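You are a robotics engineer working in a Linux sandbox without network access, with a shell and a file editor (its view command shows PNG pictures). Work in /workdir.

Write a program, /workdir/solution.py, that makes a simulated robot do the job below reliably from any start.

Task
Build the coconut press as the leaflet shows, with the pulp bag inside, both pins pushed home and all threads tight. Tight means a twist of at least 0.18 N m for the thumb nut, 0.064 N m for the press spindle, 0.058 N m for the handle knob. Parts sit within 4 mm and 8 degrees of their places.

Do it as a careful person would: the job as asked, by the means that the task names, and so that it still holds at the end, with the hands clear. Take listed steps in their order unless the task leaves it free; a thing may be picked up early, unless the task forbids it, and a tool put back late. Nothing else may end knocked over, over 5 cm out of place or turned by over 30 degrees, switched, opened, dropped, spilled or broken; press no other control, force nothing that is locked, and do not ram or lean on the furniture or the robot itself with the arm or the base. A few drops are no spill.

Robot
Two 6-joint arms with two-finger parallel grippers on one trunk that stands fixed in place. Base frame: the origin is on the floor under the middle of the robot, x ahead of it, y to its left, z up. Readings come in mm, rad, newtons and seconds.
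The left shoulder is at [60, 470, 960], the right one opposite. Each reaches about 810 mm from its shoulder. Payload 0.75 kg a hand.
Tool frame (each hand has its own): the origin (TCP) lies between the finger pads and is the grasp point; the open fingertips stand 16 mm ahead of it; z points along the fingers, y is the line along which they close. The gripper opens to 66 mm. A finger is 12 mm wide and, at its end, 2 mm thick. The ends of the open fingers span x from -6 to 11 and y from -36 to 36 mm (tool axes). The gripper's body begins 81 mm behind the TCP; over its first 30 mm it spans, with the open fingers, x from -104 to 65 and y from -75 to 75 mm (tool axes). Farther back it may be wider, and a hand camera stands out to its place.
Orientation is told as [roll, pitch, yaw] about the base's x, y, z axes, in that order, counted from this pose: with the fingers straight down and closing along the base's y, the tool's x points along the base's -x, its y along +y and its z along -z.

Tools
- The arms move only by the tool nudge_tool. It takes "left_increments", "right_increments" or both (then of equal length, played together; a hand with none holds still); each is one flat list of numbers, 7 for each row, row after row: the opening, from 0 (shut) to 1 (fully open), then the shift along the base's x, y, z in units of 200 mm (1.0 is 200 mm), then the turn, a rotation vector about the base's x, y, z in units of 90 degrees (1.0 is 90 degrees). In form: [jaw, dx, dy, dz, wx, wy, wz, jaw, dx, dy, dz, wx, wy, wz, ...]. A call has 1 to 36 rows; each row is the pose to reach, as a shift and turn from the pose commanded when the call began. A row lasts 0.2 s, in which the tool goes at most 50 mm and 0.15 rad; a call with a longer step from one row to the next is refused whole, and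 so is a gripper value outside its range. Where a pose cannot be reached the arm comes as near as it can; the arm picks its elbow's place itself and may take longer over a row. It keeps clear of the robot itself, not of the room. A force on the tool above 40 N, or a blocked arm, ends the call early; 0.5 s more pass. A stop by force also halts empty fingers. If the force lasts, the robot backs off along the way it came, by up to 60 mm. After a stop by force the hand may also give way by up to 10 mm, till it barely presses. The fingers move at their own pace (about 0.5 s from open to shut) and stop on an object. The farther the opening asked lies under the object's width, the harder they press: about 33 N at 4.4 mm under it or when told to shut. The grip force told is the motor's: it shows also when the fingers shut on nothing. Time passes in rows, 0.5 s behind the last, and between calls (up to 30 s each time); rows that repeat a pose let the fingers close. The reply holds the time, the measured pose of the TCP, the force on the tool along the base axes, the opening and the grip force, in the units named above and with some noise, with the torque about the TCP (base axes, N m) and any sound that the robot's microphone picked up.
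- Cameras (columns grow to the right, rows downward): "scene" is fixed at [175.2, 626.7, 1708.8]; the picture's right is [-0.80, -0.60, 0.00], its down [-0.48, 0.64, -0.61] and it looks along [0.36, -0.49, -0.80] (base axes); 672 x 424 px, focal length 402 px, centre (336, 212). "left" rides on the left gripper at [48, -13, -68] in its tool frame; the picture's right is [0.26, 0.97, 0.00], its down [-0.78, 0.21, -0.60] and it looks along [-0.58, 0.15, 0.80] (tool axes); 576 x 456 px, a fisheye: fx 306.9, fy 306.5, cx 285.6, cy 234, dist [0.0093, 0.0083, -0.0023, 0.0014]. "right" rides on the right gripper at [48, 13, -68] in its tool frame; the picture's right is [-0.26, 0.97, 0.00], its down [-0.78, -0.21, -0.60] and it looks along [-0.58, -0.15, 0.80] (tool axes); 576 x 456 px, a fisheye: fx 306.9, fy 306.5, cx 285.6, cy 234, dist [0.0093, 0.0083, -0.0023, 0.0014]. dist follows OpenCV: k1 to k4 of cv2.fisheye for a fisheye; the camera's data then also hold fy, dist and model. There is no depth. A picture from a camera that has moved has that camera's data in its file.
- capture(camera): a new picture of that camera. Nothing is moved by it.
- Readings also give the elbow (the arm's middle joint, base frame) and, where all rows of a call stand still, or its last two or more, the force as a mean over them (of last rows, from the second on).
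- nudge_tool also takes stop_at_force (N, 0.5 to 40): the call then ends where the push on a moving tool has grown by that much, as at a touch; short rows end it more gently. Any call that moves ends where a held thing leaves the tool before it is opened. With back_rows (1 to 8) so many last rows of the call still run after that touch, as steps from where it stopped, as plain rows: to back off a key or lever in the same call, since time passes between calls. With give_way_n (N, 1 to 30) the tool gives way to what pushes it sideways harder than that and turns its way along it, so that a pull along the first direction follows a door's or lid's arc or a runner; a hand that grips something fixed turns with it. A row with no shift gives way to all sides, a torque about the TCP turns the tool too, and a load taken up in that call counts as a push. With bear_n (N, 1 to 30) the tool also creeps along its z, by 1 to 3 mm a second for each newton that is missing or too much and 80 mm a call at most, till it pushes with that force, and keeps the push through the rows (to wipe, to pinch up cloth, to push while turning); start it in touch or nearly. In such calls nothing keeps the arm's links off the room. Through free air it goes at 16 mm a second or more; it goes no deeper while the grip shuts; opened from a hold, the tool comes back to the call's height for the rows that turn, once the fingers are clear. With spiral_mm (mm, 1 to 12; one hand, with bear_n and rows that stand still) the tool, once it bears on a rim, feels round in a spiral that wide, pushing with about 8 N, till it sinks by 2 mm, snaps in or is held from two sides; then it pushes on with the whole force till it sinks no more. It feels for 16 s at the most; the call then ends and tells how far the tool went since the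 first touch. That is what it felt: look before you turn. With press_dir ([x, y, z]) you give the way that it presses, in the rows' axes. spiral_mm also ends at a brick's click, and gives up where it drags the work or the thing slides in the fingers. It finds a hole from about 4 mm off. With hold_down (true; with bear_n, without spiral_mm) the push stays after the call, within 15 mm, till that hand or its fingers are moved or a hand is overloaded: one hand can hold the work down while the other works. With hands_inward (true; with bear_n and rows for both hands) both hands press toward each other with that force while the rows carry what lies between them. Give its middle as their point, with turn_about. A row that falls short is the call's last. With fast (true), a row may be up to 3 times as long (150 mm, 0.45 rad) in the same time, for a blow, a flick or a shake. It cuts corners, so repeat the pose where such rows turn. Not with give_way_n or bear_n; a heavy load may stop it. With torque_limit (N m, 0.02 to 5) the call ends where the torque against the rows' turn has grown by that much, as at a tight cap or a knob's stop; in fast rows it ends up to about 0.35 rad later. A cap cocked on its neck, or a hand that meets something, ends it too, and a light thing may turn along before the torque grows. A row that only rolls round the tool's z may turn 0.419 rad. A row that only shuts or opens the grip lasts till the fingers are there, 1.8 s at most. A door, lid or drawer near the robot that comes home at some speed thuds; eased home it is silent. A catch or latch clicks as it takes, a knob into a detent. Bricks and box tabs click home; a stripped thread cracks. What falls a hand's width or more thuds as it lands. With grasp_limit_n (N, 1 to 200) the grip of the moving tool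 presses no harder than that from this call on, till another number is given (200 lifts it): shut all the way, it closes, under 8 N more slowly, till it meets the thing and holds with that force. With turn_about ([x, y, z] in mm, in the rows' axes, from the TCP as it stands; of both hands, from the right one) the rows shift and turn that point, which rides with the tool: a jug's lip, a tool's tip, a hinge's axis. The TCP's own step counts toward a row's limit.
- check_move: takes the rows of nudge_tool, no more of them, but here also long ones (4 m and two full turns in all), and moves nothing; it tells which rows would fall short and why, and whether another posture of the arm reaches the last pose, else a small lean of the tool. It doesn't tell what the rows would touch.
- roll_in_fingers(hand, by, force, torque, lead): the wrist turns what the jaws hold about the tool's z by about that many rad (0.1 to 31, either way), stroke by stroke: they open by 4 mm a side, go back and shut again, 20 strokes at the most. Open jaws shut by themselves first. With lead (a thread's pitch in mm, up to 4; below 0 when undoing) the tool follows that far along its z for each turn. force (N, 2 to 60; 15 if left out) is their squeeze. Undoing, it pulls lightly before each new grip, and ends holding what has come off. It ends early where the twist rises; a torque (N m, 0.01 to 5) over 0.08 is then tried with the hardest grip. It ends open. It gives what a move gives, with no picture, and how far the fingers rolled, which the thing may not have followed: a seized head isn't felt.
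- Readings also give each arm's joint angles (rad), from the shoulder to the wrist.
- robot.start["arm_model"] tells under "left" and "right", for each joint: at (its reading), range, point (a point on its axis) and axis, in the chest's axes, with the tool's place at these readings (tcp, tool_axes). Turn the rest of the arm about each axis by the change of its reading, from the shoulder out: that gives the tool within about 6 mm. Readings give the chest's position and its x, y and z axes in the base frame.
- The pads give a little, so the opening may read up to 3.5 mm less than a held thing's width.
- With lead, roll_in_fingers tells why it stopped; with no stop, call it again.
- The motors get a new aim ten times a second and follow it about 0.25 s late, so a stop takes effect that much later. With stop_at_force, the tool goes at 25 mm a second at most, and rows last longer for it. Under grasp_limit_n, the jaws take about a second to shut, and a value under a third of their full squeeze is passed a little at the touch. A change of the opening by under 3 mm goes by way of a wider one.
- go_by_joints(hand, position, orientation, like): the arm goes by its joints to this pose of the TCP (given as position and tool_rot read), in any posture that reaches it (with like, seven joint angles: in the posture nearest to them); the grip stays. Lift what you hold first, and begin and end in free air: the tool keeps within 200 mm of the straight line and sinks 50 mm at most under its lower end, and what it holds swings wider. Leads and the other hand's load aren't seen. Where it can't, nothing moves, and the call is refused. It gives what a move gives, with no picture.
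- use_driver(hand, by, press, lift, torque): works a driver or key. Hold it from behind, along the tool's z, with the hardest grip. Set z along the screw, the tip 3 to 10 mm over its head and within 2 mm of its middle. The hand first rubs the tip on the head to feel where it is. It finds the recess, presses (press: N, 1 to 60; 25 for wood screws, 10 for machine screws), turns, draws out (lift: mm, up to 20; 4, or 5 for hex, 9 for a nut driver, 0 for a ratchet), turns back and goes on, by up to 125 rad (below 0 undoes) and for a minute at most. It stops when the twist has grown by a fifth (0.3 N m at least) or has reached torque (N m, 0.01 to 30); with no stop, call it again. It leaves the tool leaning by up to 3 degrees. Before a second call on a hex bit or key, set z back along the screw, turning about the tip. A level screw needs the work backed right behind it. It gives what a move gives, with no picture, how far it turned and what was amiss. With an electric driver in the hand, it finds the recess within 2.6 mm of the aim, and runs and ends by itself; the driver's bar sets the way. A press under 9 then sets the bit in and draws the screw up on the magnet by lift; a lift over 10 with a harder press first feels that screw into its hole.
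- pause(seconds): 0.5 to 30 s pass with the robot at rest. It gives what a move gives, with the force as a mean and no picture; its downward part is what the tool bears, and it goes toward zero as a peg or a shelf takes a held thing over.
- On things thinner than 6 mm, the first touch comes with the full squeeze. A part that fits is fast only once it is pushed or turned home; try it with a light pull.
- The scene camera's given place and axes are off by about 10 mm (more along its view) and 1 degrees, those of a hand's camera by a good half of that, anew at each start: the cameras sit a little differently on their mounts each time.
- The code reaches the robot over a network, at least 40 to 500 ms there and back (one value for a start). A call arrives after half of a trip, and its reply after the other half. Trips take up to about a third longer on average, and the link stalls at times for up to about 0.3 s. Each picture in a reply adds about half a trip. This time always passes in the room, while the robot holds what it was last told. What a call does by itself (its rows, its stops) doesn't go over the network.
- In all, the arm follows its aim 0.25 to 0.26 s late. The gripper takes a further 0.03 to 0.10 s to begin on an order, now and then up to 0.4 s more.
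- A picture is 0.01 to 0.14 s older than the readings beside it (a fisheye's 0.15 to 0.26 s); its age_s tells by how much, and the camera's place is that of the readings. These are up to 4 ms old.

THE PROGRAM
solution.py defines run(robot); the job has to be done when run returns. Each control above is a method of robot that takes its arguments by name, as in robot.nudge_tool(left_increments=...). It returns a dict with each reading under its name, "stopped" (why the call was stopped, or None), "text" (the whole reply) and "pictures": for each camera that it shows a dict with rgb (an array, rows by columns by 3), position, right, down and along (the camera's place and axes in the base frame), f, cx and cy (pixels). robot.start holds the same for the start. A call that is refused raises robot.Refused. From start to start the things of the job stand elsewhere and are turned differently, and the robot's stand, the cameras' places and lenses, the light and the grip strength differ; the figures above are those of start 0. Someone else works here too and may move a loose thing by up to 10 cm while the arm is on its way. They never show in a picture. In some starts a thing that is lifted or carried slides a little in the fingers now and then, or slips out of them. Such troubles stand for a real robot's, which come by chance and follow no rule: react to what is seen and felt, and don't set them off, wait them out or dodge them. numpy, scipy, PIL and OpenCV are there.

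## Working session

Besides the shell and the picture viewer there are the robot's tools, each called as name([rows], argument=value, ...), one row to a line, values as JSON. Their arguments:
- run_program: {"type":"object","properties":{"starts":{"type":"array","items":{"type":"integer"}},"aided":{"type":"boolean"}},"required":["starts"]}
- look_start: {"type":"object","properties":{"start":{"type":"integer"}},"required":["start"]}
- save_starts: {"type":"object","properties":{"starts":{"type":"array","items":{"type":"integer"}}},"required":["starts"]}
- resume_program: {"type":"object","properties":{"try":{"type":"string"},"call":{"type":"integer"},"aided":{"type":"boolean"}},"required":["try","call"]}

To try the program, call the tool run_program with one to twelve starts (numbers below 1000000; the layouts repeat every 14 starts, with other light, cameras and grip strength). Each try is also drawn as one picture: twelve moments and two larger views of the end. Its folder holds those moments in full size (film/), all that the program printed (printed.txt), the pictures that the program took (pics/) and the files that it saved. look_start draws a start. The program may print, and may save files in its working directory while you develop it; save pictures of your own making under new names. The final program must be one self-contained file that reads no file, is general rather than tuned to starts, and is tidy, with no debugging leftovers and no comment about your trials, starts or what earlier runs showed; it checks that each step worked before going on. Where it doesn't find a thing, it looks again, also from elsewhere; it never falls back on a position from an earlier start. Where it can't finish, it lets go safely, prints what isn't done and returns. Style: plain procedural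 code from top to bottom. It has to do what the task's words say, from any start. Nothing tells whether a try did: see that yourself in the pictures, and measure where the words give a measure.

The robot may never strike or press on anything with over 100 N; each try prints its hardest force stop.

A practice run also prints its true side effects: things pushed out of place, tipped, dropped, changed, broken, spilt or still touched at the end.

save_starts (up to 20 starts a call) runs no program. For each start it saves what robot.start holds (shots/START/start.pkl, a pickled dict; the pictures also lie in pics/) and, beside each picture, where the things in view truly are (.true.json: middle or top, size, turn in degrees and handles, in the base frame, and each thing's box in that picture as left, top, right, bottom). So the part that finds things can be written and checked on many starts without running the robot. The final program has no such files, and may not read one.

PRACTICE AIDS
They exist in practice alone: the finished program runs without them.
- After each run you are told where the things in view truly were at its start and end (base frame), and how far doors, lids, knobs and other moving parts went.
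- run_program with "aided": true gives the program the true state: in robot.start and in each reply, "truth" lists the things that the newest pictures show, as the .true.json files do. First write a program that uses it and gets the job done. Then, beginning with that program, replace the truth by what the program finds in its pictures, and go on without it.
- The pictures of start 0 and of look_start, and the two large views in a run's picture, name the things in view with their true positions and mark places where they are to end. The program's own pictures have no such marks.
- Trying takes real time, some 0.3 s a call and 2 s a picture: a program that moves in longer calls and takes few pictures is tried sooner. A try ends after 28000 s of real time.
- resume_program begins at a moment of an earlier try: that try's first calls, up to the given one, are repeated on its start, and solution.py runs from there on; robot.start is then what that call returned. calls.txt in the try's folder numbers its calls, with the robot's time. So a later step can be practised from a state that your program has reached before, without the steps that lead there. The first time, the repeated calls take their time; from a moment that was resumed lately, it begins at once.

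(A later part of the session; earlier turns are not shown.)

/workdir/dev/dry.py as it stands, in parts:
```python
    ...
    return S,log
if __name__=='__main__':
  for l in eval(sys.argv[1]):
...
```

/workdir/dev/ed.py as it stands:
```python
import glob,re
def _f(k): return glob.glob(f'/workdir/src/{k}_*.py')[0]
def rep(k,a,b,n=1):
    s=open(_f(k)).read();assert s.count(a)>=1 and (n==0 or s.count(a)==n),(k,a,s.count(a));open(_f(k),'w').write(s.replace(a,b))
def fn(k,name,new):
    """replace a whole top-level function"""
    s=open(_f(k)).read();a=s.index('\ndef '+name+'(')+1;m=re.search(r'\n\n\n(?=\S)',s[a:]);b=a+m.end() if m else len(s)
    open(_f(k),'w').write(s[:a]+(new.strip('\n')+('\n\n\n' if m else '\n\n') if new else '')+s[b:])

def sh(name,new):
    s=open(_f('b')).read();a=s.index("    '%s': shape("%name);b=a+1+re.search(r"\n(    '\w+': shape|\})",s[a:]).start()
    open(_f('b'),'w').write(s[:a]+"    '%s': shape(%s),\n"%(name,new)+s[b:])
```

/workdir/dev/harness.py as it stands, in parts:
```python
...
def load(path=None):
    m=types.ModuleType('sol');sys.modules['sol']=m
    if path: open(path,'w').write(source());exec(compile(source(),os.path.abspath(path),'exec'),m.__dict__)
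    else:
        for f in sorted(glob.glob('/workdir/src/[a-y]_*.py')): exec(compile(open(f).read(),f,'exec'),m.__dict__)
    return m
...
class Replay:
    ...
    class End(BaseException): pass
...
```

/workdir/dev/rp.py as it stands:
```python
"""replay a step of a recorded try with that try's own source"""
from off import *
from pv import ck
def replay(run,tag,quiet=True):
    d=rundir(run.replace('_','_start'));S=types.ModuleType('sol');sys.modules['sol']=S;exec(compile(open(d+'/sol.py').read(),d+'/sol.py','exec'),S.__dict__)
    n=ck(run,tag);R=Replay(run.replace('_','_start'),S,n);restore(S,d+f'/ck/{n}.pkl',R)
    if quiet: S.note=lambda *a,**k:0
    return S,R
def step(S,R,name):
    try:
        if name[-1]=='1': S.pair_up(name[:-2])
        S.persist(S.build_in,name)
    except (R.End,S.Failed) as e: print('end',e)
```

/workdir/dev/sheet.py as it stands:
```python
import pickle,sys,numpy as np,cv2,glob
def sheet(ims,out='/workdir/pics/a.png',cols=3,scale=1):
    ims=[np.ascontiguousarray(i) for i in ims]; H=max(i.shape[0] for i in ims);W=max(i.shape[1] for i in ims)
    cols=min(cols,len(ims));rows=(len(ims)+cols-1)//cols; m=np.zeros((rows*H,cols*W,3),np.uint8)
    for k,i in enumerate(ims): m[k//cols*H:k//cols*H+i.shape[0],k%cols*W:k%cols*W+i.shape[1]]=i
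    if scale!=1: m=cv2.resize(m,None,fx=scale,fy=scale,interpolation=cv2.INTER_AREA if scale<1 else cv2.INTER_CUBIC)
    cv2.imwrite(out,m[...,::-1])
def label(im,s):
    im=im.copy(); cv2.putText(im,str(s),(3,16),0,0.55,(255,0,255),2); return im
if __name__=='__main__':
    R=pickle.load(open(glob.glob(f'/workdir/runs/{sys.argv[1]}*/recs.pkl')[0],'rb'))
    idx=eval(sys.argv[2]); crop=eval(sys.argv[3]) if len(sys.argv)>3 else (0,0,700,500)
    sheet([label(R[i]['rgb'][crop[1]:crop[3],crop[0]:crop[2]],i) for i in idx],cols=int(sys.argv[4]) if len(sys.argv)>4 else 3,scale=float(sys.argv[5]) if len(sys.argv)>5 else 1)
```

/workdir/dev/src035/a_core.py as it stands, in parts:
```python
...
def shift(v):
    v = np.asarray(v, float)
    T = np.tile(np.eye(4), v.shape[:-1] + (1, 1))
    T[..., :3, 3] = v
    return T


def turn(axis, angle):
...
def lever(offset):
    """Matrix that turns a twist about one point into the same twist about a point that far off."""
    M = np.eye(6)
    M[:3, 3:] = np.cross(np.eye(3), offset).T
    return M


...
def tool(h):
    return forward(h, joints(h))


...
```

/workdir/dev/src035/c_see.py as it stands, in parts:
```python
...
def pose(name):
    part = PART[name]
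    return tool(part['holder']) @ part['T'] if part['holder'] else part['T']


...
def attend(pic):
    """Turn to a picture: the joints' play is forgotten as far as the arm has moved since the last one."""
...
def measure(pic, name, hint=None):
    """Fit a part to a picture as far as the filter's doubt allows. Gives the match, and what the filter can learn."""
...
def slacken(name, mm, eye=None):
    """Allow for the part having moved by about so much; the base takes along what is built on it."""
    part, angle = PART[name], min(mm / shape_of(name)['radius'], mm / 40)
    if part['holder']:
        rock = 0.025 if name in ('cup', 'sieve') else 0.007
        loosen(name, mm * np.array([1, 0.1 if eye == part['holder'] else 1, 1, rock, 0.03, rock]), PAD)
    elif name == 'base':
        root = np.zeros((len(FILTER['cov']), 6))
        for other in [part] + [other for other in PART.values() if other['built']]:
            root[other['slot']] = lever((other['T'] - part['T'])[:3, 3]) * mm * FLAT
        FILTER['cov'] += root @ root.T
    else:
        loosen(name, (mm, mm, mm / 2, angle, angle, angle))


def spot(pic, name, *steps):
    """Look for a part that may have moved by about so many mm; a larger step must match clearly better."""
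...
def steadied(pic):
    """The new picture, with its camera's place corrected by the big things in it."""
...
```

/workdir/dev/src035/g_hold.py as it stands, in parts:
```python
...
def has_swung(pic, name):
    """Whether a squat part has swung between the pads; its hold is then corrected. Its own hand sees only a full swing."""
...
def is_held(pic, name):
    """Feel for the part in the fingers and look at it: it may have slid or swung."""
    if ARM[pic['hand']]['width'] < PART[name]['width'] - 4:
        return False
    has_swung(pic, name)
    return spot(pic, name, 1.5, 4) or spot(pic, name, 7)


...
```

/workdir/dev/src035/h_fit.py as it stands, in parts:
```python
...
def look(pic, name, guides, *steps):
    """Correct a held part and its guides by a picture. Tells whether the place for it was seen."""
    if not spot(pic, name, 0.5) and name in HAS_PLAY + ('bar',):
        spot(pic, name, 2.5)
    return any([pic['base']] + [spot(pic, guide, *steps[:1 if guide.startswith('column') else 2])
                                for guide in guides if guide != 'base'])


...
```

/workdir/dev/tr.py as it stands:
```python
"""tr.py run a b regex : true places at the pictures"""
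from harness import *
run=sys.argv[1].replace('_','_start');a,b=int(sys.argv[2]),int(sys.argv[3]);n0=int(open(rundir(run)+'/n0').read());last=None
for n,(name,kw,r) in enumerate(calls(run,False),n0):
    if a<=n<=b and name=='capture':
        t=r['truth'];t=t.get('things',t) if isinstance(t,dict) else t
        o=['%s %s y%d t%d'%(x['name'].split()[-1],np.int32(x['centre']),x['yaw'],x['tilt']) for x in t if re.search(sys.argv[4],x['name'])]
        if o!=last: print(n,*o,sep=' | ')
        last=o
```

```bash
cd /workdir; cat src/e_move.py; grep -n "'pin'\|'knob'\|'column'" src/b_shapes.py | cut -c1-300; grep -n -A4 "'pin':" src/b_shapes.py | cut -c1-200
```

```text
# ---------------------------------------------------------------- moving without bumping into things

FINGER_BALLS = np.array([(x, y, z, r) for xs, y, z, r in (
    ((-0.2, 3, 6.2), 1.5, 14.2, 1.8), ((-1.5, 3, 6.5), 3.2, 9, 3), ((-2.5, 6), 5.5, 1, 5), ((-5, 6), 9, -10, 7.5),
    ((-8, 7), 13, -22, 10), ((-12, 10), 15.5, -36, 11), ((-16, 0, 16), 18, -50, 12), ((-10, 10), 18, -64, 12))
    for x in xs])
HAND_BALLS = np.array([(0, y, -84, 24) for y in (-60, -30, 0, 30, 60)] + [
    (51, 14, -79, 20), (30, 10, -97, 22), (-92, 0, -114, 35), (-60, 0, -114, 34), (-10, 0, -110, 39), (0, 0, -155, 38),
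    (0, 0, -200, 42)])
TRUNK = [box(181, 700, 0, 841)] + [tube(0, 108, 0, 970, SHOULDER[h][:2]) for h in HANDS]


def hand_balls(h, T, opening):
    """Centres and radii of balls that cover the hand, for a stack of tool poses."""
    finger = FINGER_BALLS + (0, min(opening, FULL_OPEN) / 2, 0, 0)
    hand = np.vstack([finger, finger * (1, -1, 1, 1), HAND_BALLS * (1, SIDE[h], 1, 1)])
    return apply(T, hand[:, :3]), hand[:, 3]


def balls(h, q, opening):
    """The same for hand and forearm, for a stack of joint angles."""
    F = frames(h, q)
    hand, radii = hand_balls(h, F[6], opening)
    elbow, wrist = F[2][:, None, :3, 3], F[3][:, None, :3, 3]
    forearm = elbow + (wrist - elbow) * np.linspace(0, 0.85, 6)[:, None]
    return np.concatenate([hand, forearm], 1), np.r_[radii, np.full(6, 45)]


def balls_now(h):
    return balls(h, joints(h)[None], ARM[h]['width'])


def distance(points, solids):
    """Signed distance from points to the nearest of some solids."""
    nearest = np.full(points.shape[:-1], np.inf)
    for is_round, x, y, a, b, z0, z1 in solids:
        dx, dy = points[..., 0] - x, points[..., 1] - y
        r = np.hypot(dx, dy)
        sides = [np.maximum(r - b, a - r) if a else r - b] if is_round else [np.abs(dx) - a, np.abs(dy) - b]
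        gaps = np.array(sides + [np.maximum(points[..., 2] - z1, z0 - points[..., 2])])
        nearest = np.minimum(nearest, norm(np.maximum(gaps, 0), axis=0) + np.minimum(gaps.max(0), 0))
    return nearest


def held(h):
    return next((name for name, part in PART.items() if part['holder'] == h), None)


def free_hands():
    return [h for h in HANDS if not held(h)]


def gaps_to_room(points, radii, skip=()):
    """For each set of balls, its gap to the table, the wall, the trunk and every part that stands about."""
    gaps = [(gap - radii).min(1) for gap in (points[..., 2] - TABLE, points[..., 1] - RIG['wall'], distance(points, TRUNK))]
    for name, part in PART.items():
        if name not in skip and not part['lost']:
            local = apply(inv(pose(name)), points)
            gap = norm(local, axis=-1) - shape_of(name)['radius'] - radii
            near = gap < 30
            gap[near] = distance(local[near], shape_of(name)['solids']) - np.broadcast_to(radii, gap.shape)[near]
            gaps.append(gap.min(1))
    return np.array(gaps)


def gap_between(one, other):
    (A, a), (B, b) = one, other
    square = (A * A).sum(-1)[..., None] + (B * B).sum(-1)[..., None, :] - 2 * A @ np.swapaxes(B, -1, -2)
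    return (np.sqrt(np.maximum(square, 0)) - a[:, None] - b).min((-1, -2))


def clearance(h, q):
    """The least gap of the arm and its load to anything else, for a stack of joint angles."""
    points, radii = balls(h, q, ARM[h]['width'])
    load = held(h)
    if load:
        edges = shape_of(load)['edges'][::2]
        points = np.concatenate([points, apply(forward(h, q) @ PART[load]['T'], edges[:, :3])], 1)
        radii = np.r_[radii, np.abs(edges[:, 6])]
    return np.minimum(gaps_to_room(points, radii, (load,)).min(0), gap_between((points, radii), balls_now(OTHER[h])))


def strain(h, T):
    """How awkward tool poses are for the arm; infinite where it cannot take them."""
    q, far = inverse(h, T)
    margin = np.concatenate([np.minimum(q - JOINT_LOW, JOINT_HIGH - q) / 0.12, (REACH - far[..., None]) / 14], -1)
    nearness = np.exp(-np.maximum(margin, 0))
    return np.where(margin.min(-1) > 0, nearness.sum(-1) + 2.5 * nearness[..., -1] ** 3 + 0.03 * q[..., 3] ** 2, np.inf)


def within_reach(h, T):
    """The tool pose, leant toward the shoulder if the arm would be stretched too far."""
    for _ in range(12):
        if inverse(h, T)[1] > REACH:
            axis = np.cross(T[:3, 2], T[:3, 3] - SHOULDER[h])
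            T = twisted(T, np.r_[0, 0, 0, 0.02 * axis / norm(axis)])
    return T


def effort(h, T, opening, skip=(), overlap=2.):
    """The strain of a stack of tool poses, and a cost for coming near things."""
    cost = strain(h, T)
    fine = np.isfinite(cost)
    if fine.any():
        gaps = gaps_to_room(*balls(h, inverse(h, T[fine])[0], opening), skip)
        nearness = (np.exp(-np.maximum(gaps, 0) / 4) + 3 * np.maximum(-gaps, 0)).sum(0)
        cost[fine] += np.where(gaps.min(0) > -overlap, nearness, np.inf)
    return cost


def blindness(h, T, name, ease=8):
    """A cost for tool poses from which little of a part falls in the free part of the picture."""
    X = apply(inv(T @ camera_mount(h, np.zeros(6))) @ pose(name), shape_of(name)['edges'][::7, :3])
    across, down = np.abs(np.arctan2(X[..., 0], X[..., 2])), np.arctan2(X[..., 1], X[..., 2])
    return 5 * np.exp(-ease * np.mean((across < 0.9) & (down > -0.72) & (down < 0.35 * across - 0.1), axis=-1))


def find_route(h, start, end):
    """Joint angles to go through so as to keep clear; near its ends the way may be as tight as they are."""
    ends = np.array([start, end])
    tips, gaps, random = forward(h, ends)[:, :3, 3], clearance(h, ends), RIG['random']

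    def is_free(a, b, slope):
        q = np.linspace(a, b, int(np.abs((b - a) * (45, 45, 35, 20, 20, 12)).max()) + 3)
        needed = gaps - 1.5 + slope * norm(forward(h, q)[:, None, :3, 3] - tips, axis=-1)
        return np.all(clearance(h, q) > np.minimum(needed.min(1), 170 * slope))

    def raised(q, rise, scatter):
        T = forward(h, q)
        inward = (SHOULDER[h] - T[:3, 3]) * (1, 1, 0)
        ways = np.array([UP, inward / norm(inward), -T[:3, 2], random.normal(size=3)])
        T = shift(rise * ((1, 0.25, 0, 0) + scatter * random.random(4) * (-1, 1, 1, 1)) @ ways) @ T
        return np.clip(inverse(h, T)[0], JOINT_LOW + (0, 0, 0.42, 0, 0, 0), JOINT_HIGH)

    trees = [[start]], [[end]]
    for attempt in range(-1, 600):
        slope, side = 0.13 if attempt < 200 else 0.06, attempt % 2
        if attempt >= 0:
            branch = trees[side][random.integers(len(trees[side])) * (attempt > 7)]
            q = raised(branch[-1], (40, 80, 130, 190)[attempt // 2 % 4], attempt > 7)
            q = q + (ends[1 - side] - q) * random.random(6) * (len(branch) > 1)
            if not is_free(branch[-1], q, slope):
                continue
            trees[side].append(branch + [q])
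        for other in sorted(trees[1 - side], key=lambda branch: norm(branch[-1] - trees[side][-1][-1]))[:3]:
            if is_free(trees[side][-1][-1], other[-1], slope):
                return (trees[side][-1] + other[::-1])[::1 - 2 * side]
    raise Failed('there is no free way for the %s arm' % h)


def travel(h, T):
    """Bring the tool to a pose through free air. Friction in a stretched arm can pass for a force, so it may try again."""
    for attempt in range(5):
        if not ARM[h]['exact'] and inverse(h, tool(h))[1] < REACH - 25:
            renew_command(h, 0.5)
        route = find_route(h, joints(h), inverse(h, within_reach(h, T))[0])
        pace = (0.7 if held(h) else 1) / (1 + attempt / 2)
        if send(h, np.vstack([joint_line(h, a, b, pace) for a, b in zip(route, route[1:])]), 0.1):
            return
        if attempt and inverse(h, tool(h))[1] < REACH - 55:
            break
    raise Failed('the %s arm was stopped on its way' % h)


def glide(h, T, step=10., touching=False):
    """Move the tool along a straight line; where it is meant to touch something, a stop is no failure."""
    T = within_reach(h, T)
    for _ in range(3):
        start = tool(h)
        twist = twist_between(start, T)
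        count = int(max(norm(twist[:3]), 150 * norm(twist[3:])) / step) + 2
        poses = np.array([twisted(start, twist * share) for share in np.r_[np.arange(1, count) / (count - 0.7), 1]])
        if send(h, inverse(h, poses)[0], 0 if touching else 0.15) or touching or norm((T - tool(h))[:3, 3]) < 4:
            return
    raise Failed('the %s arm was stopped' % h)


def trim(h, T, local, tolerance=0.5, loose_axis=(0, 0, 0)):
    """Bring the tool to a pose, most exactly at one of its points: each big joint is urged harder till it creeps there."""
    urge, weight = np.full((3, 6), 0.75), np.eye(3) - 0.65 * np.outer(loose_axis, loose_axis)
    for attempt in range(10):
        point, q, command = at(tool(h), local), ARM[h]['read'], inverse(h, ARM[h]['command'])[0]
        miss, J = weight @ (at(T, local) - point), weight @ jacobian(h, joints(h), point)[:3]
        wrist = (inverse(h, T)[0] - joints(h))[3:]
        wrist *= (np.abs(wrist) > 0.016 * tolerance) * (attempt < 2)
        note('  trim', at(T, local) - point, wrist * 1000)  #DEV
        if norm(miss) < tolerance * (1 + attempt / 10) and not wrist.any():
            return
        miss -= J[:, 3:] @ wrist
        steps = [np.linalg.lstsq(np.r_[J * (*use, 0, 0, 0), 25 * np.eye(6)], np.r_[miss, np.zeros(6)], rcond=None)[0].round(6)
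                 for use in np.ndindex(2, 2, 2)][not wrist.any():]
        step = min(steps, key=lambda step: norm(miss - J @ step) + 0.25 * np.count_nonzero(step))
        way, used = np.sign(step), (np.sign(step).astype(int), np.arange(6))
        rest = q + lead(h, q, 0)
        kept = rest + np.clip(command - rest, -JOINT_FRICTION / 2, JOINT_FRICTION / 2)
        kept[3:] = command[3:] + wrist
        push = np.where(way, q + step + lead(h, q, way * urge[used]), kept)
        play(h, [push, push, np.where(way, rest + step / 2, kept)])
        short = way * (q + step - ARM[h]['read']) / (lead(h, q, 1) - lead(h, q, 0))
        urge[used] += np.clip(0.7 * short, -0.3, 0.25) + 0.05 * np.sign(short)


def park(h):
    if norm(tool(h)[:3, 3] - (260, -430 * SIDE[h], 1050)) > 30:
        travel(h, tool_pose((260, -430 * SIDE[h], 1050), 0, 0))


def view_poses(point, far, tilts):
    """Tool poses that have the point in the free part of the picture, at about that distance from the fingers."""
    heading, tilt, roll = np.meshgrid(np.arange(0, 360, 30), tilts, np.arange(0, 360, 45))
    return tool_pose(point, *(DEG * np.array([heading, tilt, roll]).reshape(3, -1))) @ shift((0.25 * far - 10, 0, -far))


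def sameness(poses, pics):
    return sum(2 * np.exp(-norm(poses[:, :3, :3] - pic['tool'][:3, :3], axis=(1, 2)))
               + 2 * np.exp(-3 * norm(poses[:, :3, 2] - pic['tool'][:3, 2], axis=1)) for pic in pics)


def look_at(point, far, hands=HANDS, unlike=(), side=np.zeros(3)):
    """A picture of the point from an easy pose that differs from those of the given pictures, or lies to one side."""
    poses = view_poses(point, far, (0, 15, 30, 45))
    eyes = at(poses, (48, 0, -68)) - point
    costs = np.array([effort(h, poses, ARM[h]['width']) + effort(h, shift((0, 0, -15)) @ poses, FULL_OPEN) for h in hands])
    costs += sameness(poses, unlike) + 2 * (1 + poses[:, 2, 2]) - 7 * eyes @ side / norm(eyes, axis=1)
    k, best = np.unravel_index(costs.argmin(), costs.shape)
    if not np.isfinite(costs.min()):
        raise Failed('no camera can be brought there')
    park(OTHER[hands[k]])
    travel(hands[k], poses[best])
    return snap(hands[k])


def side_views(h, point, names, way):
    """Two unlike poses from which this hand sees the named parts, clear of the other hand as that goes on by way."""
    centres, radii = balls_now(OTHER[h])
    swept = np.hstack([centres, centres + way]), np.r_[radii, radii - 15]
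    poses = np.vstack([view_poses(point, far, (40, 55, 70, 85)) for far in (110, 150, 200)])
    cost = effort(h, shift(-20 * UP) @ poses, FULL_OPEN) + norm(poses[:, :3, 3] - point, axis=1) / 60
    poses, cost = poses[np.isfinite(cost)], cost[np.isfinite(cost)]
    q = inverse(h, poses)[0]
    cost += sum(blindness(h, poses, name, 4) for name in names) + (poses[:, 2, 2] + 0.55) ** 2
    cost[(gap_between(balls(h, q, FULL_OPEN), swept) < 55) | (clearance(h, q) < 25)] = np.inf
    views = []
    while len(views) < 2 and np.isfinite(cost).any():
        views.append(poses[cost.argmin()])
        eyes = (at(poses, (48, 0, -68)) - point)[:, :2]
        cost += 4 * (eyes @ eyes[cost.argmin()] / norm(eyes, axis=1) / norm(eyes[cost.argmin()])) ** 2
    return views[::-1]

74:    'column': shape([uprights(7, 7, 3, 139, n=16), oblong(7, 7, 139), oblong(7, 7, 2.5), flanks(3.8, 139, 177, 14),
77:    'pin': shape([flanks(7.9, 39, 59, 8), flanks(2.8, 8, 36, 12), flanks(2.3, 3, 5, 2), ring(6.8, 61, n=24), ring(6.2, 37, n=24),
117:    'knob': shape([ring(11.5, 16, n=32), ring(12, 0, n=28), ring(2.7, 0, n=14), flanks(12, 0, 15)], [tube(0, 12, 0, 14.5), tube(0, 10, 0, 16)],
77:    'pin': shape([flanks(7.9, 39, 59, 8), flanks(2.8, 8, 36, 12), flanks(2.3, 3, 5, 2), ring(6.8, 61, n=24), ring(6.2, 37, n=24),
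78-                  ring(0.8, 0, n=6)], [tube(0, 7.8, 38.5, 59.5), tube(0, 6.2, 37, 61), tube(0, 2.7, 8, 40)],
79-                 'red', [ring(8, 45, n=10), ring(8, 55, n=10)], 12, 2),
80-    'cup': shape([ring(27.5, 32.5), ring(25.8, 32.5), ring(23.9, 2, n=20), ring(24.8, 0, n=20)],
81-                 [tube(25.8, 27.3, 28, 32), tube(24.4, 25.6, 6, 28), tube(0, 24, 0, 2)], 'steel',
```

```bash
cd /workdir/dev; python tr.py 035_113 385 560 'pin' | cut -c1-160 | head -40; cat > t10.py <<'E'
from rp import *
def go(run,tag,stop):
    S,R=replay(run,tag)
    old=S.snap;n=[0]
    def snap(h):
        p=old(h)
        P=S.PART[tag]
        if P['holder']:
            n[0]+=1
            if n[0]>stop: raise R.End()
            out.append((copy.deepcopy((S.PART,S.FILTER,S.ARM)),dict(p),R.n,[t for t in R.truth if 'pin' in t['name']]))
        return p
    import copy;out=[];S.snap=snap;step(S,R,tag);return out
if __name__=='__main__':
    r=sys.argv[1]
    pickle.dump({t:go('035_'+r,t,14) for t in ('pin 1','pin 2')[:1 if r=='114' else 2]},open(f'pin{r}.pkl','wb'))
E
for r in 113 114 115 116 117 118 119 120 122 123 124; do timeout 100 python t10.py $r > /dev/null 2>t10_$r.err & done; wait; ls -la pin1*.pkl; tail -3 t10_113.err; nproc
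```

```text
385 | pin [ 400 -262  766] y-89 t90 | pin [ 400 -317  766] y-91 t90
392 | pin [ 401 -263  806] y-95 t98 | pin [ 400 -323  766] y-91 t90
394 | pin [381  87 787] y-93 t97 | pin [ 400 -323  766] y-91 t90
397 | pin [393  98 788] y-94 t97 | pin [ 400 -323  766] y-91 t90
401 | pin [396  97 786] y-94 t99 | pin [ 400 -323  766] y-91 t90
406 | pin [397  96 785] y-94 t98 | pin [ 400 -323  766] y-91 t90
412 | pin [399  96 784] y-97 t103 | pin [ 400 -323  766] y-91 t90
427 | pin [378 100 774] y-111 t130 | pin [ 400 -323  766] y-91 t90
430 | pin [390 101 776] y-111 t129 | pin [ 400 -323  766] y-91 t90
432 | pin [390 100 777] y-111 t129 | pin [ 400 -323  766] y-91 t90
434 | pin [395 102 781] y-111 t129 | pin [ 400 -323  766] y-91 t90
445 | pin [397 101 778] y-110 t129 | pin [ 400 -323  766] y-91 t90
457 | pin [406  99 774] y-112 t133 | pin [ 400 -323  766] y-91 t90
472 | pin [374 102 778] y-116 t150 | pin [ 400 -323  766] y-91 t90
475 | pin [381 104 778] y-116 t151 | pin [ 400 -323  766] y-91 t90
477 | pin [382 104 778] y-116 t151 | pin [ 400 -323  766] y-91 t90
479 | pin [386 104 778] y-116 t151 | pin [ 400 -323  766] y-91 t90
490 | pin [390  95 769] y-104 t123 | pin [ 400 -323  766] y-91 t90
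504 | pin [406  99 775] y-111 t133 | pin [ 400 -323  766] y-91 t90
512 | pin [424 107 778] y-116 t157 | pin [ 400 -323  766] y-91 t90
517 | pin [402 170 748] y-90 t90 | pin [ 400 -323  766] y-91 t90
532 | pin [402 170 748] y-90 t90 | pin [ 399 -320  804] y-85 t95
534 | pin [402 170 748] y-90 t90 | pin [380 -88 783] y-87 t95
537 | pin [402 170 748] y-90 t90 | pin [392 -90 785] y-87 t95
540 | pin [402 170 748] y-90 t90 | pin [393 -89 786] y-87 t95
542 | pin [402 170 748] y-90 t90 | pin [396 -90 784] y-87 t95
547 | pin [402 170 748] y-90 t90 | pin [398 -91 786] y-87 t95
558 | pin [402 170 748] y-90 t90 | pin [395 -90 785] y-87 t95
-rw-r--r-- 1 agent agent 37084059 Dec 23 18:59 pin113.pkl
-rw-r--r-- 1 agent agent 18528842 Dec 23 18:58 pin114.pkl
-rw-r--r-- 1 agent agent 23832596 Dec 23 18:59 pin115.pkl
-rw-r--r-- 1 agent agent 23832769 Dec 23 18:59 pin116.pkl
-rw-r--r-- 1 agent agent 19862250 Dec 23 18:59 pin117.pkl
-rw-r--r-- 1 agent agent 18538045 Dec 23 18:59 pin118.pkl
-rw-r--r-- 1 agent agent 18534899 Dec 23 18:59 pin119.pkl
-rw-r--r-- 1 agent agent 23828544 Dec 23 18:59 pin120.pkl
-rw-r--r-- 1 agent agent 18539855 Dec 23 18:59 pin122.pkl
-rw-r--r-- 1 agent agent 19855969 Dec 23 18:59 pin123.pkl
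-rw-r--r-- 1 agent agent 18535224 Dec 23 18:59 pin124.pkl
2
```

```bash
cd /workdir/dev; cat > t11.py <<'E'
from off import *
S=load();S.note=lambda *a,**k:0
D=np.pi/180
def setstate(st):
    for d,v in zip((S.PART,S.FILTER,S.ARM),st): d.clear();d.update(v)
def each(r):
  for tag,L in pickle.load(open(f'pin{r}.pkl','rb')).items():
    for st,p,n,tr in L:
        setstate(st);T=S.pose(tag);c=S.at(T,(0,0,30))
        tr=[t for t in tr if S.norm(t['centre']-c)<30]
        yield tag,p,n,(tr[0] if tr else None)
if __name__=='__main__':
  for r in sys.argv[1:]:
    o={}
    for tag,p,n,t in each(r):
        if not o: print(t)
        o.setdefault(tag,[]).append('%d%s:%.0f'%(n,'o' if p['hand']==S.PART[tag]['holder'] else 's',(t['tilt_deg'] if 'tilt_deg' in t else t['tilt'])-90-np.arcsin(S.pose(tag)[2,2])/D) if t else '?')
    for k,v in o.items(): print(r,k,*v)
E
python t11.py 113 114 115 116 117 118 119 120 122 123 124 | awk '!/^\{/ || !s++'
```

```text
{'name': 'locking pin', 'centre': [401.0, -263.0, 806.0], 'size': [16.0, 16.0, 61.0], 'yaw': -95.0, 'tilt': 98, 'foot_top_z': [793.0, 820.0]}
113 pin 1 392o:12 394o:7 397s:7 399s:7 401s:9 406s:8 412o:13 427o:40 430s:39 432s:39 434s:39 445s:39 457o:43 472o:60
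113 pin 2 532o:7 534o:5 537s:5 540s:5 542s:5 547s:5 558o:5 573o:16 576s:14 579s:14 581s:15 589s:15 595o:16 610o:25
114 pin 1 384o:2 386o:1 389s:1 392s:1 394s:1 398s:1 407o:-6 422o:-9 425s:-4 428s:-4 430s:-3 435s:-3 446o:-4 461o:-8
115 pin 1 329o:4 331o:2 334s:0 337s:0 339s:0 345s:0 356o:-1
115 pin 2 376o:3 378o:2 381s:2 384s:2 392o:1 395o:2 398s:2 400s:2 402s:2 408s:1 416o:1
116 pin 1 302o:2 305o:0 308s:0 310s:0 312s:0 316s:1 330o:1
116 pin 2 351o:-0 354o:-3 357s:-3 360s:-1 370o:-1 373o:-0 376s:1 378s:1 380s:1 386s:1 403o:-0
117 pin 1 316o:-0 318o:1 321s:1 323s:0 325s:0 333s:-1 344o:-1
117 pin 2 365o:1 367o:1 370s:0 372s:1 374s:1 376s:1 381o:0 389o:-1
118 pin 1 392o:0 395o:-1 398s:-1 400s:-1 402s:-0 404s:0 417o:-2
118 pin 2 436o:-0 438o:1 441s:1 443s:1 445s:0 446s:-0 455o:-0
119 pin 1 311o:2 314o:2 317s:3 319s:3 321s:1 328s:1 346o:-0
119 pin 2 366o:0 368o:-1 371s:-2 374s:-2 376s:-1 380s:-1 395o:-1
120 pin 1 302o:1 304o:2 307s:3 310s:3 320o:1 322o:0 325s:0 327s:0 329s:1 335s:-0 348o:-3
120 pin 2 368o:-0 371o:-0 374s:-0 376s:0 378s:0 389s:-0 401o:-1
122 pin 1 346o:-1 348o:-0 351s:-0 353s:-0 355s:-1 359s:-1 367o:-1
122 pin 2 388o:1 390o:0 393s:-2 395s:-2 397s:-1 403s:-1 418o:-1
123 pin 1 306o:2 309o:1 312s:0 314s:-0 316s:0 327s:0 343o:-0 351o:1
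123 pin 2 372o:-1 374o:0 377s:0 379s:0 381s:-0 392s:1 402o:0
124 pin 1 302o:1 304o:2 307s:1 309s:1 311s:1 319s:1 331o:-1
124 pin 2 352o:1 356o:0 359s:0 362s:-0 364s:0 367s:0 375o:-1
```

```bash
cd /workdir/dev; cat > t12.py <<'E'
from t11 import *
for r in sys.argv[1:]:
    for tag,p,n,t in each(r):
        h=S.PART[tag]['holder'];own=p['hand']==h
        if not t or (r!='113' and not own): continue
        A=np.array([-50,-35,-24,-16,-10,-5,0,5,10,16,24,35,50])
        poses=S.shift(S.PAD)@S.turn(1,A*D)@S.shift(-S.PAD)@S.PART[tag]['T']
        res=[]
        for T in poses:
            root=np.kron(np.eye(2),S.tool(h)[:3,:3])@S.lever(T[:3,3]-S.PAD)*np.array([1.5,0.4 if own else 1.5,1.5,0.02,0.04,0.02])
            U,_,m=S.fit([p],tag,S.tool(h)@T,root@root.T);res.append((m,t['tilt']-90-np.arcsin(U[2,2])/D))
        print(r,tag,n,'own' if own else 'side','now %.0f'%(t['tilt']-90-np.arcsin(S.pose(tag)[2,2])/D),'best %.2f/%.0f |'%max(res),*['%.0f/%.0f'%(100*m,e) for m,e in res])
E
python t12.py 113 114 115 119 120; python v.py 035_113:397,399,537,540,576,579 z=2.2 r=130 c=286 w=400 h=400
```

```text
113 pin 1 392 own now 12 best 0.80/-11 | 62/-37 58/-22 80/-11 80/-4 74/2 73/7 46/12 48/17 45/21 42/27 37/35 53/46 40/59
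113 pin 1 394 own now 7 best 0.79/7 | 52/-40 54/-26 48/-15 64/-6 61/-1 63/4 79/7 63/12 54/16 51/22 42/30 64/40 64/55
113 pin 1 397 side now 7 best 0.62/39 | 40/-40 44/-26 42/-16 44/-7 58/-2 50/2 36/7 35/11 40/16 48/21 46/29 62/39 59/54
113 pin 1 399 side now 7 best 0.87/-1 | 50/-42 32/-26 39/-15 50/-7 87/-1 67/1 45/6 43/11 44/16 33/21 38/29 46/40 54/54
113 pin 1 401 side now 9 best 0.88/-3 | 53/-39 39/-24 43/-13 88/-3 88/-1 55/3 41/8 48/12 46/18 35/23 37/31 40/43 49/56
113 pin 1 406 side now 8 best 0.87/-4 | 49/-41 37/-25 50/-14 87/-4 80/-2 65/1 40/7 53/12 38/16 38/23 44/30 38/42 46/56
113 pin 1 412 own now 13 best 0.81/-1 | 63/-34 57/-20 60/-8 81/-1 70/4 76/9 72/13 74/17 65/22 64/28 68/35 72/45 66/60
113 pin 1 427 own now 40 best 0.76/7 | 63/-7 76/7 61/16 60/24 57/30 60/34 50/38 47/44 52/50 45/55 39/63 48/73 51/87
113 pin 1 430 side now 39 best 0.78/-8 | 78/-8 56/6 41/15 50/24 30/29 44/34 57/38 47/43 57/49 48/56 51/63 58/74 43/88
113 pin 1 432 side now 39 best 0.65/5 | 34/-8 65/5 43/15 39/22 31/29 34/34 39/38 43/43 43/49 38/54 44/62 39/72 51/86
113 pin 1 434 side now 39 best 0.72/-6 | 72/-6 60/5 51/14 41/23 45/29 43/34 41/38 42/43 45/48 49/55 41/62 38/72 49/86
113 pin 1 445 side now 39 best 0.71/-6 | 71/-6 57/4 53/16 40/23 35/29 41/34 49/39 44/43 30/49 43/54 42/62 43/73 51/88
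113 pin 1 457 own now 43 best 0.85/9 | 73/-4 85/9 62/20 58/27 58/33 62/38 63/43 59/47 67/53 52/59 58/66 62/76 55/90
113 pin 1 472 own now 60 best 0.52/26 | 48/12 52/26 42/37 41/45 41/51 48/56 52/60 47/66 44/70 47/75 36/83 40/93 51/107
113 pin 2 532 own now 7 best 0.78/-13 | 46/-35 59/-22 78/-13 67/-7 73/-1 69/1 66/6 63/10 69/13 66/18 52/26 51/37 58/45
113 pin 2 534 own now 5 best 0.85/11 | 52/-28 47/-17 62/-11 57/-5 80/-1 82/1 81/4 85/8 85/11 75/13 67/19 57/27 51/35
113 pin 2 537 side now 5 best 0.53/11 | 27/-28 42/-19 52/-12 46/-6 37/-1 44/1 39/3 53/8 53/11 48/15 36/21 35/30 41/38
113 pin 2 540 side now 5 best 0.54/-5 | 48/-28 41/-19 44/-11 54/-5 40/-1 52/1 45/4 44/7 34/11 16/16 13/23 27/29 40/38
113 pin 2 542 side now 5 best 0.74/2 | 49/-28 42/-20 62/-11 41/-5 64/-1 74/2 57/4 25/8 33/11 23/16 18/22 23/29 34/38
113 pin 2 547 side now 5 best 0.55/4 | 40/-28 36/-19 51/-11 40/-5 42/-0 42/2 55/4 27/7 26/11 34/16 25/22 23/30 32/38
113 pin 2 558 own now 5 best 0.86/-1 | 59/-27 60/-18 59/-11 59/-5 86/-1 76/1 75/5 81/8 76/11 62/14 54/20 53/27 60/38
113 pin 2 573 own now 16 best 0.83/4 | 47/-16 72/-6 82/-0 83/4 69/8 74/11 70/14 69/18 59/22 56/26 44/31 60/40 70/47
113 pin 2 576 side now 14 best 0.59/25 | 53/-19 47/-10 55/-2 37/2 57/7 51/12 58/14 43/18 48/20 59/25 38/30 47/38 48/47
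113 pin 2 579 side now 14 best 0.66/-2 | 28/-19 46/-10 66/-2 57/2 47/5 48/9 50/12 45/17 30/20 28/25 34/31 37/38 45/47
113 pin 2 581 side now 15 best 0.68/-1 | 48/-18 62/-9 68/-1 57/3 66/7 54/12 37/14 35/17 41/21 33/25 34/31 36/39 30/47
113 pin 2 589 side now 15 best 0.65/-1 | 60/-19 63/-8 65/-1 62/4 62/7 63/11 39/14 41/18 33/21 30/25 21/31 38/39 29/47
113 pin 2 595 own now 16 best 0.82/5 | 52/-16 47/-6 72/-0 82/5 68/9 66/12 65/15 58/19 58/22 66/26 58/32 57/40 65/47
113 pin 2 610 own now 25 best 0.83/8 | 50/-6 78/2 83/8 64/13 60/17 64/21 61/24 64/27 62/30 49/35 50/41 50/48 74/57
114 pin 1 384 own now 2 best 0.88/1 | 55/-46 42/-32 39/-21 59/-13 73/-7 84/-3 88/1 75/5 68/11 62/16 47/24 43/35 59/51
114 pin 1 386 own now 1 best 0.78/1 | 41/-47 61/-32 49/-22 49/-13 62/-7 71/-3 78/1 73/3 67/9 63/16 57/23 48/33 67/48
114 pin 1 407 own now -6 best 0.85/-1 | 60/-53 57/-41 53/-30 51/-20 75/-14 80/-9 83/-5 85/-1 70/3 62/9 66/16 68/26 68/39
114 pin 1 422 own now -9 best 0.80/6 | 45/-55 42/-42 49/-30 44/-22 53/-17 59/-13 59/-8 63/-3 75/0 80/6 70/12 67/23 50/36
114 pin 1 446 own now -4 best 0.93/1 | 55/-52 49/-37 53/-26 61/-18 75/-12 82/-8 83/-3 93/1 84/5 76/10 62/17 64/28 63/42
114 pin 1 461 own now -8 best 0.81/-4 | 40/-56 39/-42 46/-30 43/-22 57/-17 64/-12 72/-7 81/-4 69/-0 76/5 62/14 61/24 60/38
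115 pin 1 329 own now 4 best 0.79/-1 | 55/-45 60/-30 54/-19 65/-11 73/-5 79/-1 67/2 50/8 52/13 50/19 43/27 37/37 26/51
115 pin 1 331 own now 2 best 0.82/-7 | 49/-44 54/-31 50/-20 61/-12 82/-7 79/-2 76/1 63/5 50/11 56/17 58/25 48/35 37/48
115 pin 1 356 own now -1 best 0.84/-1 | 68/-48 74/-35 42/-24 59/-16 53/-10 71/-5 84/-1 76/4 47/9 56/16 51/23 59/33 48/46
115 pin 2 376 own now 3 best 0.83/3 | 51/53 36/38 48/26 60/17 69/12 72/7 83/3 61/-2 56/-6 64/-13 58/-22 63/-32 54/-46
115 pin 2 378 own now 2 best 0.85/2 | 48/49 56/36 58/25 69/17 66/13 70/6 85/2 69/-2 73/-7 53/-13 44/-20 45/-30 37/-42
115 pin 2 392 own now 1 best 0.74/5 | 21/23 25/16 16/11 40/7 74/5 73/3 72/2 34/0 71/-2 67/-3 48/-5 27/-8 18/-8
115 pin 2 395 own now 2 best 0.96/2 | 41/52 40/37 50/25 60/18 49/12 82/6 96/2 91/-2 65/-8 60/-13 58/-22 38/-33 38/-48
115 pin 2 416 own now 1 best 0.96/-3 | 36/50 44/36 61/25 58/17 61/10 91/5 92/1 96/-3 83/-8 67/-14 74/-23 72/-34 56/-49
119 pin 1 311 own now 2 best 0.84/2 | 61/-47 53/-34 42/-21 68/-13 75/-6 82/-2 84/2 77/7 67/11 59/17 48/25 35/36 34/52
119 pin 1 314 own now 2 best 0.88/3 | 61/-46 48/-31 56/-20 60/-12 59/-5 75/-1 88/3 78/6 73/11 46/18 47/25 49/35 37/48
119 pin 1 346 own now -0 best 0.99/1 | 69/-48 60/-34 49/-23 59/-16 66/-10 69/-4 99/1 96/3 84/8 59/15 44/23 49/32 47/47
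119 pin 2 366 own now 0 best 0.81/-4 | 44/-47 56/-33 56/-22 55/-14 72/-8 81/-4 81/-0 65/3 65/9 68/15 48/22 46/33 38/48
119 pin 2 368 own now -1 best 0.77/-2 | 44/-49 49/-34 43/-23 53/-15 60/-10 71/-5 77/-2 68/2 66/7 62/13 49/20 32/31 53/45
119 pin 2 395 own now -1 best 0.85/-10 | 82/-48 36/-35 56/-24 51/-16 85/-10 84/-5 66/-1 76/4 55/9 50/14 53/22 44/33 47/45
120 pin 1 302 own now 1 best 0.85/2 | 45/52 43/35 53/25 68/16 69/10 82/5 85/2 74/-3 64/-8 66/-15 68/-22 58/-33 49/-50
120 pin 1 304 own now 2 best 0.90/3 | 50/49 63/35 56/24 75/16 70/12 82/6 90/3 80/-2 65/-7 54/-12 53/-20 47/-30 37/-42
120 pin 1 320 own now 1 best 0.78/1 | 33/22 40/15 58/10 55/7 63/5 68/3 78/1 76/-1 71/-2 49/-4 37/-6 39/-8 29/-9
120 pin 1 322 own now 0 best 0.93/0 | 30/48 26/34 43/23 61/15 68/9 79/4 93/0 88/-3 68/-8 72/-15 43/-22 34/-33 43/-48
120 pin 1 348 own now -3 best 0.91/1 | 26/44 55/30 55/20 58/12 59/6 91/1 77/-3 62/-7 66/-12 57/-18 50/-26 70/-37 37/-51
120 pin 2 368 own now -0 best 0.87/-1 | 45/-48 34/-34 55/-23 62/-15 69/-10 75/-4 87/-1 85/4 79/8 68/14 55/22 25/32 41/46
120 pin 2 371 own now -0 best 0.84/6 | 38/-32 56/-22 69/-16 57/-11 74/-5 81/-3 84/-0 70/3 84/6 77/9 62/14 51/23 56/30
120 pin 2 401 own now -1 best 0.92/3 | 78/-33 68/-25 67/-17 74/-12 55/-7 88/-4 73/-1 92/3 91/6 61/10 56/15 47/23 59/32
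```

View /workdir/pics/a.png

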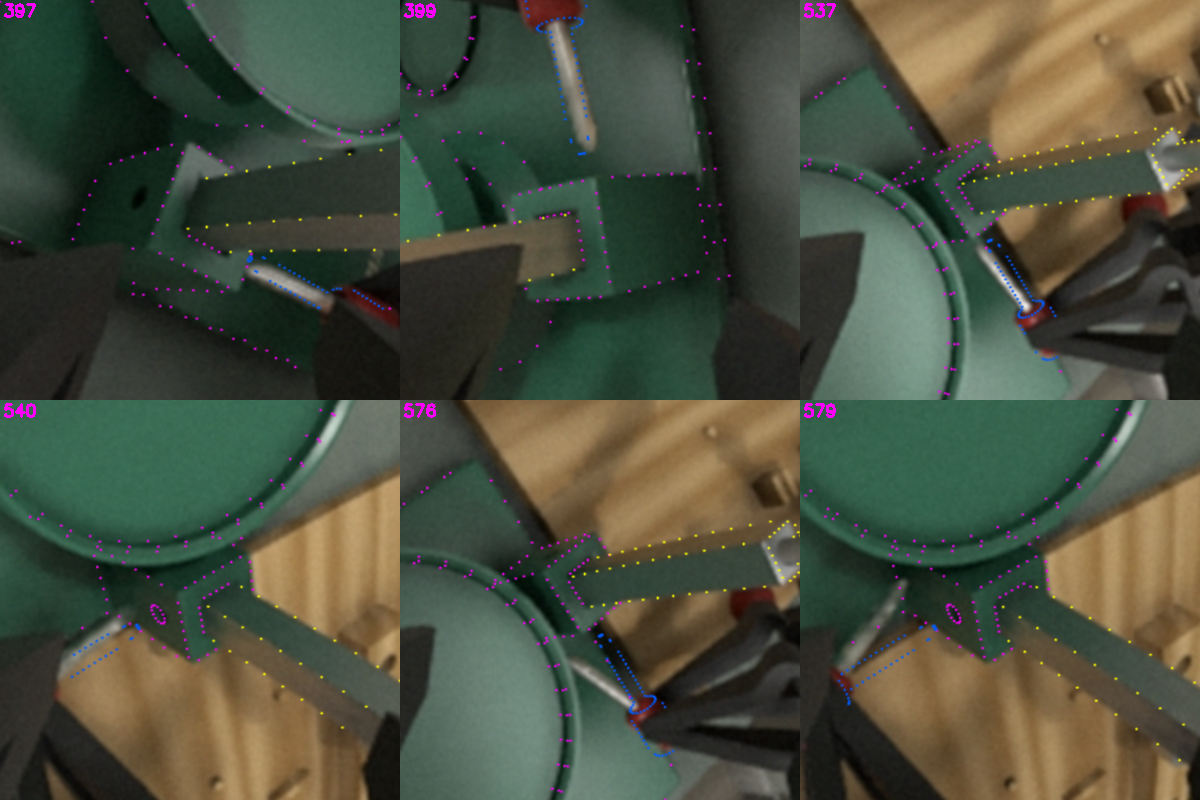

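```bash
cd /workdir/dev; python - <<'E'
from ed import *
rep('c',"rock = 0.025 if name in ('cup', 'sieve') else 0.007","rock = 0.025 if name.split()[0] in ('cup', 'sieve', 'pin') else 0.007")
rep('h',"""    if not spot(pic, name, 0.5) and name in HAS_PLAY + ('bar',):
""","""    if name.startswith('pin') and pic['hand'] != PART[name]['holder']:
        spot(pic, name, 0.7, 2, 5)
    elif not spot(pic, name, 0.5) and name in HAS_PLAY + ('bar',):
""")
E
cat > t13.py <<'E'
from t11 import *
for r in sys.argv[1:]:
  for tag,L in pickle.load(open(f'pin{r}.pkl','rb')).items():
    setstate(L[0][0]);o=[]
    for i,(st,p,n,tr) in enumerate(L):
        if i:
            sf={h:S.ARM[h]['seen_from'] for h in S.HANDS};S.ARM.update(st[2])
            for h in S.HANDS: S.ARM[h]['seen_from']=sf[h]
            if st[0][tag]['holder']!=S.PART[tag]['holder']: setstate(st)
            else: S.attend(p)
        S.steadied(p);own=p['hand']==S.PART[tag]['holder']
        if own: S.is_held(p,tag)
        else: S.has_swung(p,tag);S.look(p,tag,['base','column '+tag[-1]],0.5,2)
        c=S.at(S.pose(tag),(0,0,30));tr=[t for t in tr if S.norm(t['centre']-c)<30]
        if tr: o.append('%d%s:%.0f(%.0f)'%(n,'so'[own],tr[0]['tilt']-90-np.arcsin(S.pose(tag)[2,2])/D,100*S.measure(p,tag)[0]))
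    print(r,tag,*o)
E
(python t13.py 113 114 115 116 117 > o1.txt &  python t13.py 118 119 120 122 123 124 > o2.txt; wait); cat o1.txt o2.txt; grep -h ' hole ' ../runs/03[2-5]_*/log.txt | awk '{printf "%s/%s ", $3,$4}'
```

```text
113 pin 1 392o:13(66) 394o:7(74) 397s:6(57) 399s:3(74) 401s:1(85) 406s:-1(82) 412o:3(94) 427o:29(58) 430s:23(71) 432s:10(81) 434s:9(81) 445s:8(78) 457o:9(62) 472o:25(51)
113 pin 2 532o:9(73) 534o:7(81) 537s:-0(68) 540s:1(50) 542s:1(52) 547s:0(62) 558o:0(81) 573o:5(79) 576s:5(54) 579s:2(85) 581s:2(76) 589s:2(78) 595o:2(85) 610o:2(87)
114 pin 1 384o:2(93) 386o:1(77) 389s:1(50) 392s:1(84) 394s:1(71) 398s:-5(82) 407o:-8(75) 422o:-11(71) 425s:-11(58) 428s:-5(84) 430s:-6(63) 435s:-7(67) 446o:-3(80) 461o:-5(79)
115 pin 1 329o:2(81) 331o:0(77) 334s:1(67) 337s:1(80) 339s:0(84) 345s:-0(82) 356o:-1(86)
115 pin 2 376o:3(80) 378o:2(82) 381s:2(82) 384s:2(83) 392o:1(75) 395o:2(96) 398s:-2(71) 400s:-4(80) 402s:-4(82) 408s:-5(84) 416o:-5(95)
116 pin 1 302o:0(89) 305o:0(91) 308s:2(79) 310s:1(78) 312s:0(77) 316s:1(75) 330o:1(89)
116 pin 2 351o:-1(88) 354o:-1(93) 357s:-0(90) 360s:-0(85) 370o:-1(85) 373o:0(81) 376s:0(74) 378s:2(62) 380s:2(72) 386s:0(87) 403o:0(86)
117 pin 1 316o:1(76) 318o:1(88) 321s:0(82) 323s:1(83) 325s:1(86) 333s:1(89) 344o:-0(67)
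117 pin 2 365o:0(93) 367o:0(74) 370s:0(89) 372s:0(0) 374s:0(0) 376s:0(0) 381o:-1(82) 389o:-0(91)
118 pin 1 392o:-1(75) 395o:-1(76) 398s:-6(78) 400s:-3(85) 402s:-2(87) 404s:-1(92) 417o:-1(85)
118 pin 2 436o:0(95) 438o:1(100) 441s:1(74) 443s:0(79) 445s:-0(79) 446s:-1(81) 455o:1(92)
119 pin 1 311o:2(87) 314o:3(88) 317s:0(81) 319s:0(88) 321s:-1(90) 328s:-1(92) 346o:1(99)
119 pin 2 366o:0(84) 368o:-1(71) 371s:-0(60) 374s:0(77) 376s:0(75) 380s:-1(90) 395o:-0(87)
120 pin 1 302o:2(87) 304o:3(83) 307s:3(73) 310s:3(87) 320o:1(78) 322o:0(89) 325s:0(71) 327s:-0(82) 329s:-0(84) 335s:-1(85) 348o:-1(99)
120 pin 2 368o:0(89) 371o:-0(87) 374s:-0(81) 376s:-1(98) 378s:-1(75) 389s:-0(86) 401o:-0(86)
122 pin 1 346o:-1(69) 348o:-1(80) 351s:-0(76) 353s:-1(84) 355s:-1(86) 359s:-1(92) 367o:-2(85)
122 pin 2 388o:-0(86) 390o:-1(71) 393s:-2(71) 395s:-2(69) 397s:-1(71) 403s:-1(79) 418o:0(80)
123 pin 1 306o:1(73) 309o:0(85) 312s:-1(82) 314s:-1(79) 316s:-1(82) 327s:-1(84) 343o:-1(84) 351o:-0(97)
123 pin 2 372o:-1(83) 374o:1(85) 377s:0(81) 379s:-0(89) 381s:-1(78) 392s:-0(90) 402o:-1(87)
124 pin 1 302o:1(82) 304o:2(80) 307s:1(70) 309s:1(77) 311s:0(86) 319s:0(83) 331o:-1(95)
124 pin 2 352o:0(94) 356o:-0(90) 359s:-0(69) 362s:1(63) 364s:2(67) 367s:3(67) 375o:0(90)
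hole/-0.21 hole/3.27 hole/-0.22 hole/2.91 hole/-0.01 hole/-0.32 hole/2.92 hole/0.76 hole/-0.24 hole/0.54 hole/1.26 hole/0.38 hole/1.36 hole/1.21 hole/2.58 hole/-0.48 hole/2.57 hole/-0.25 hole/1.07 hole/0.72 hole/-0.41 hole/2.64 hole/-0.06 hole/-0.34 hole/0.54 hole/-0.64 hole/-0.35 hole/-0.73 hole/1.06 hole/0.85 hole/-0.05 hole/-0.51 hole/-0.13 hole/0.01 hole/-0.03 hole/0.51 hole/1.10 hole/-0.19 hole/0.07 hole/2.51 hole/1.83 hole/-0.59 hole/0.99 hole/0.57 hole/1.83 hole/-0.25 hole/-0.20 hole/0.32 hole/-0.46 hole/0.02 hole/-0.07 hole/-0.65 hole/1.22 hole/-0.25 hole/-0.50 hole/0.37 hole/1.03 hole/1.00 hole/3.07 hole/0.68 hole/0.78 hole/2.29 hole/2.10 hole/0.67 hole/-0.76 hole/-0.46 hole/-0.28 hole/0.59 
```

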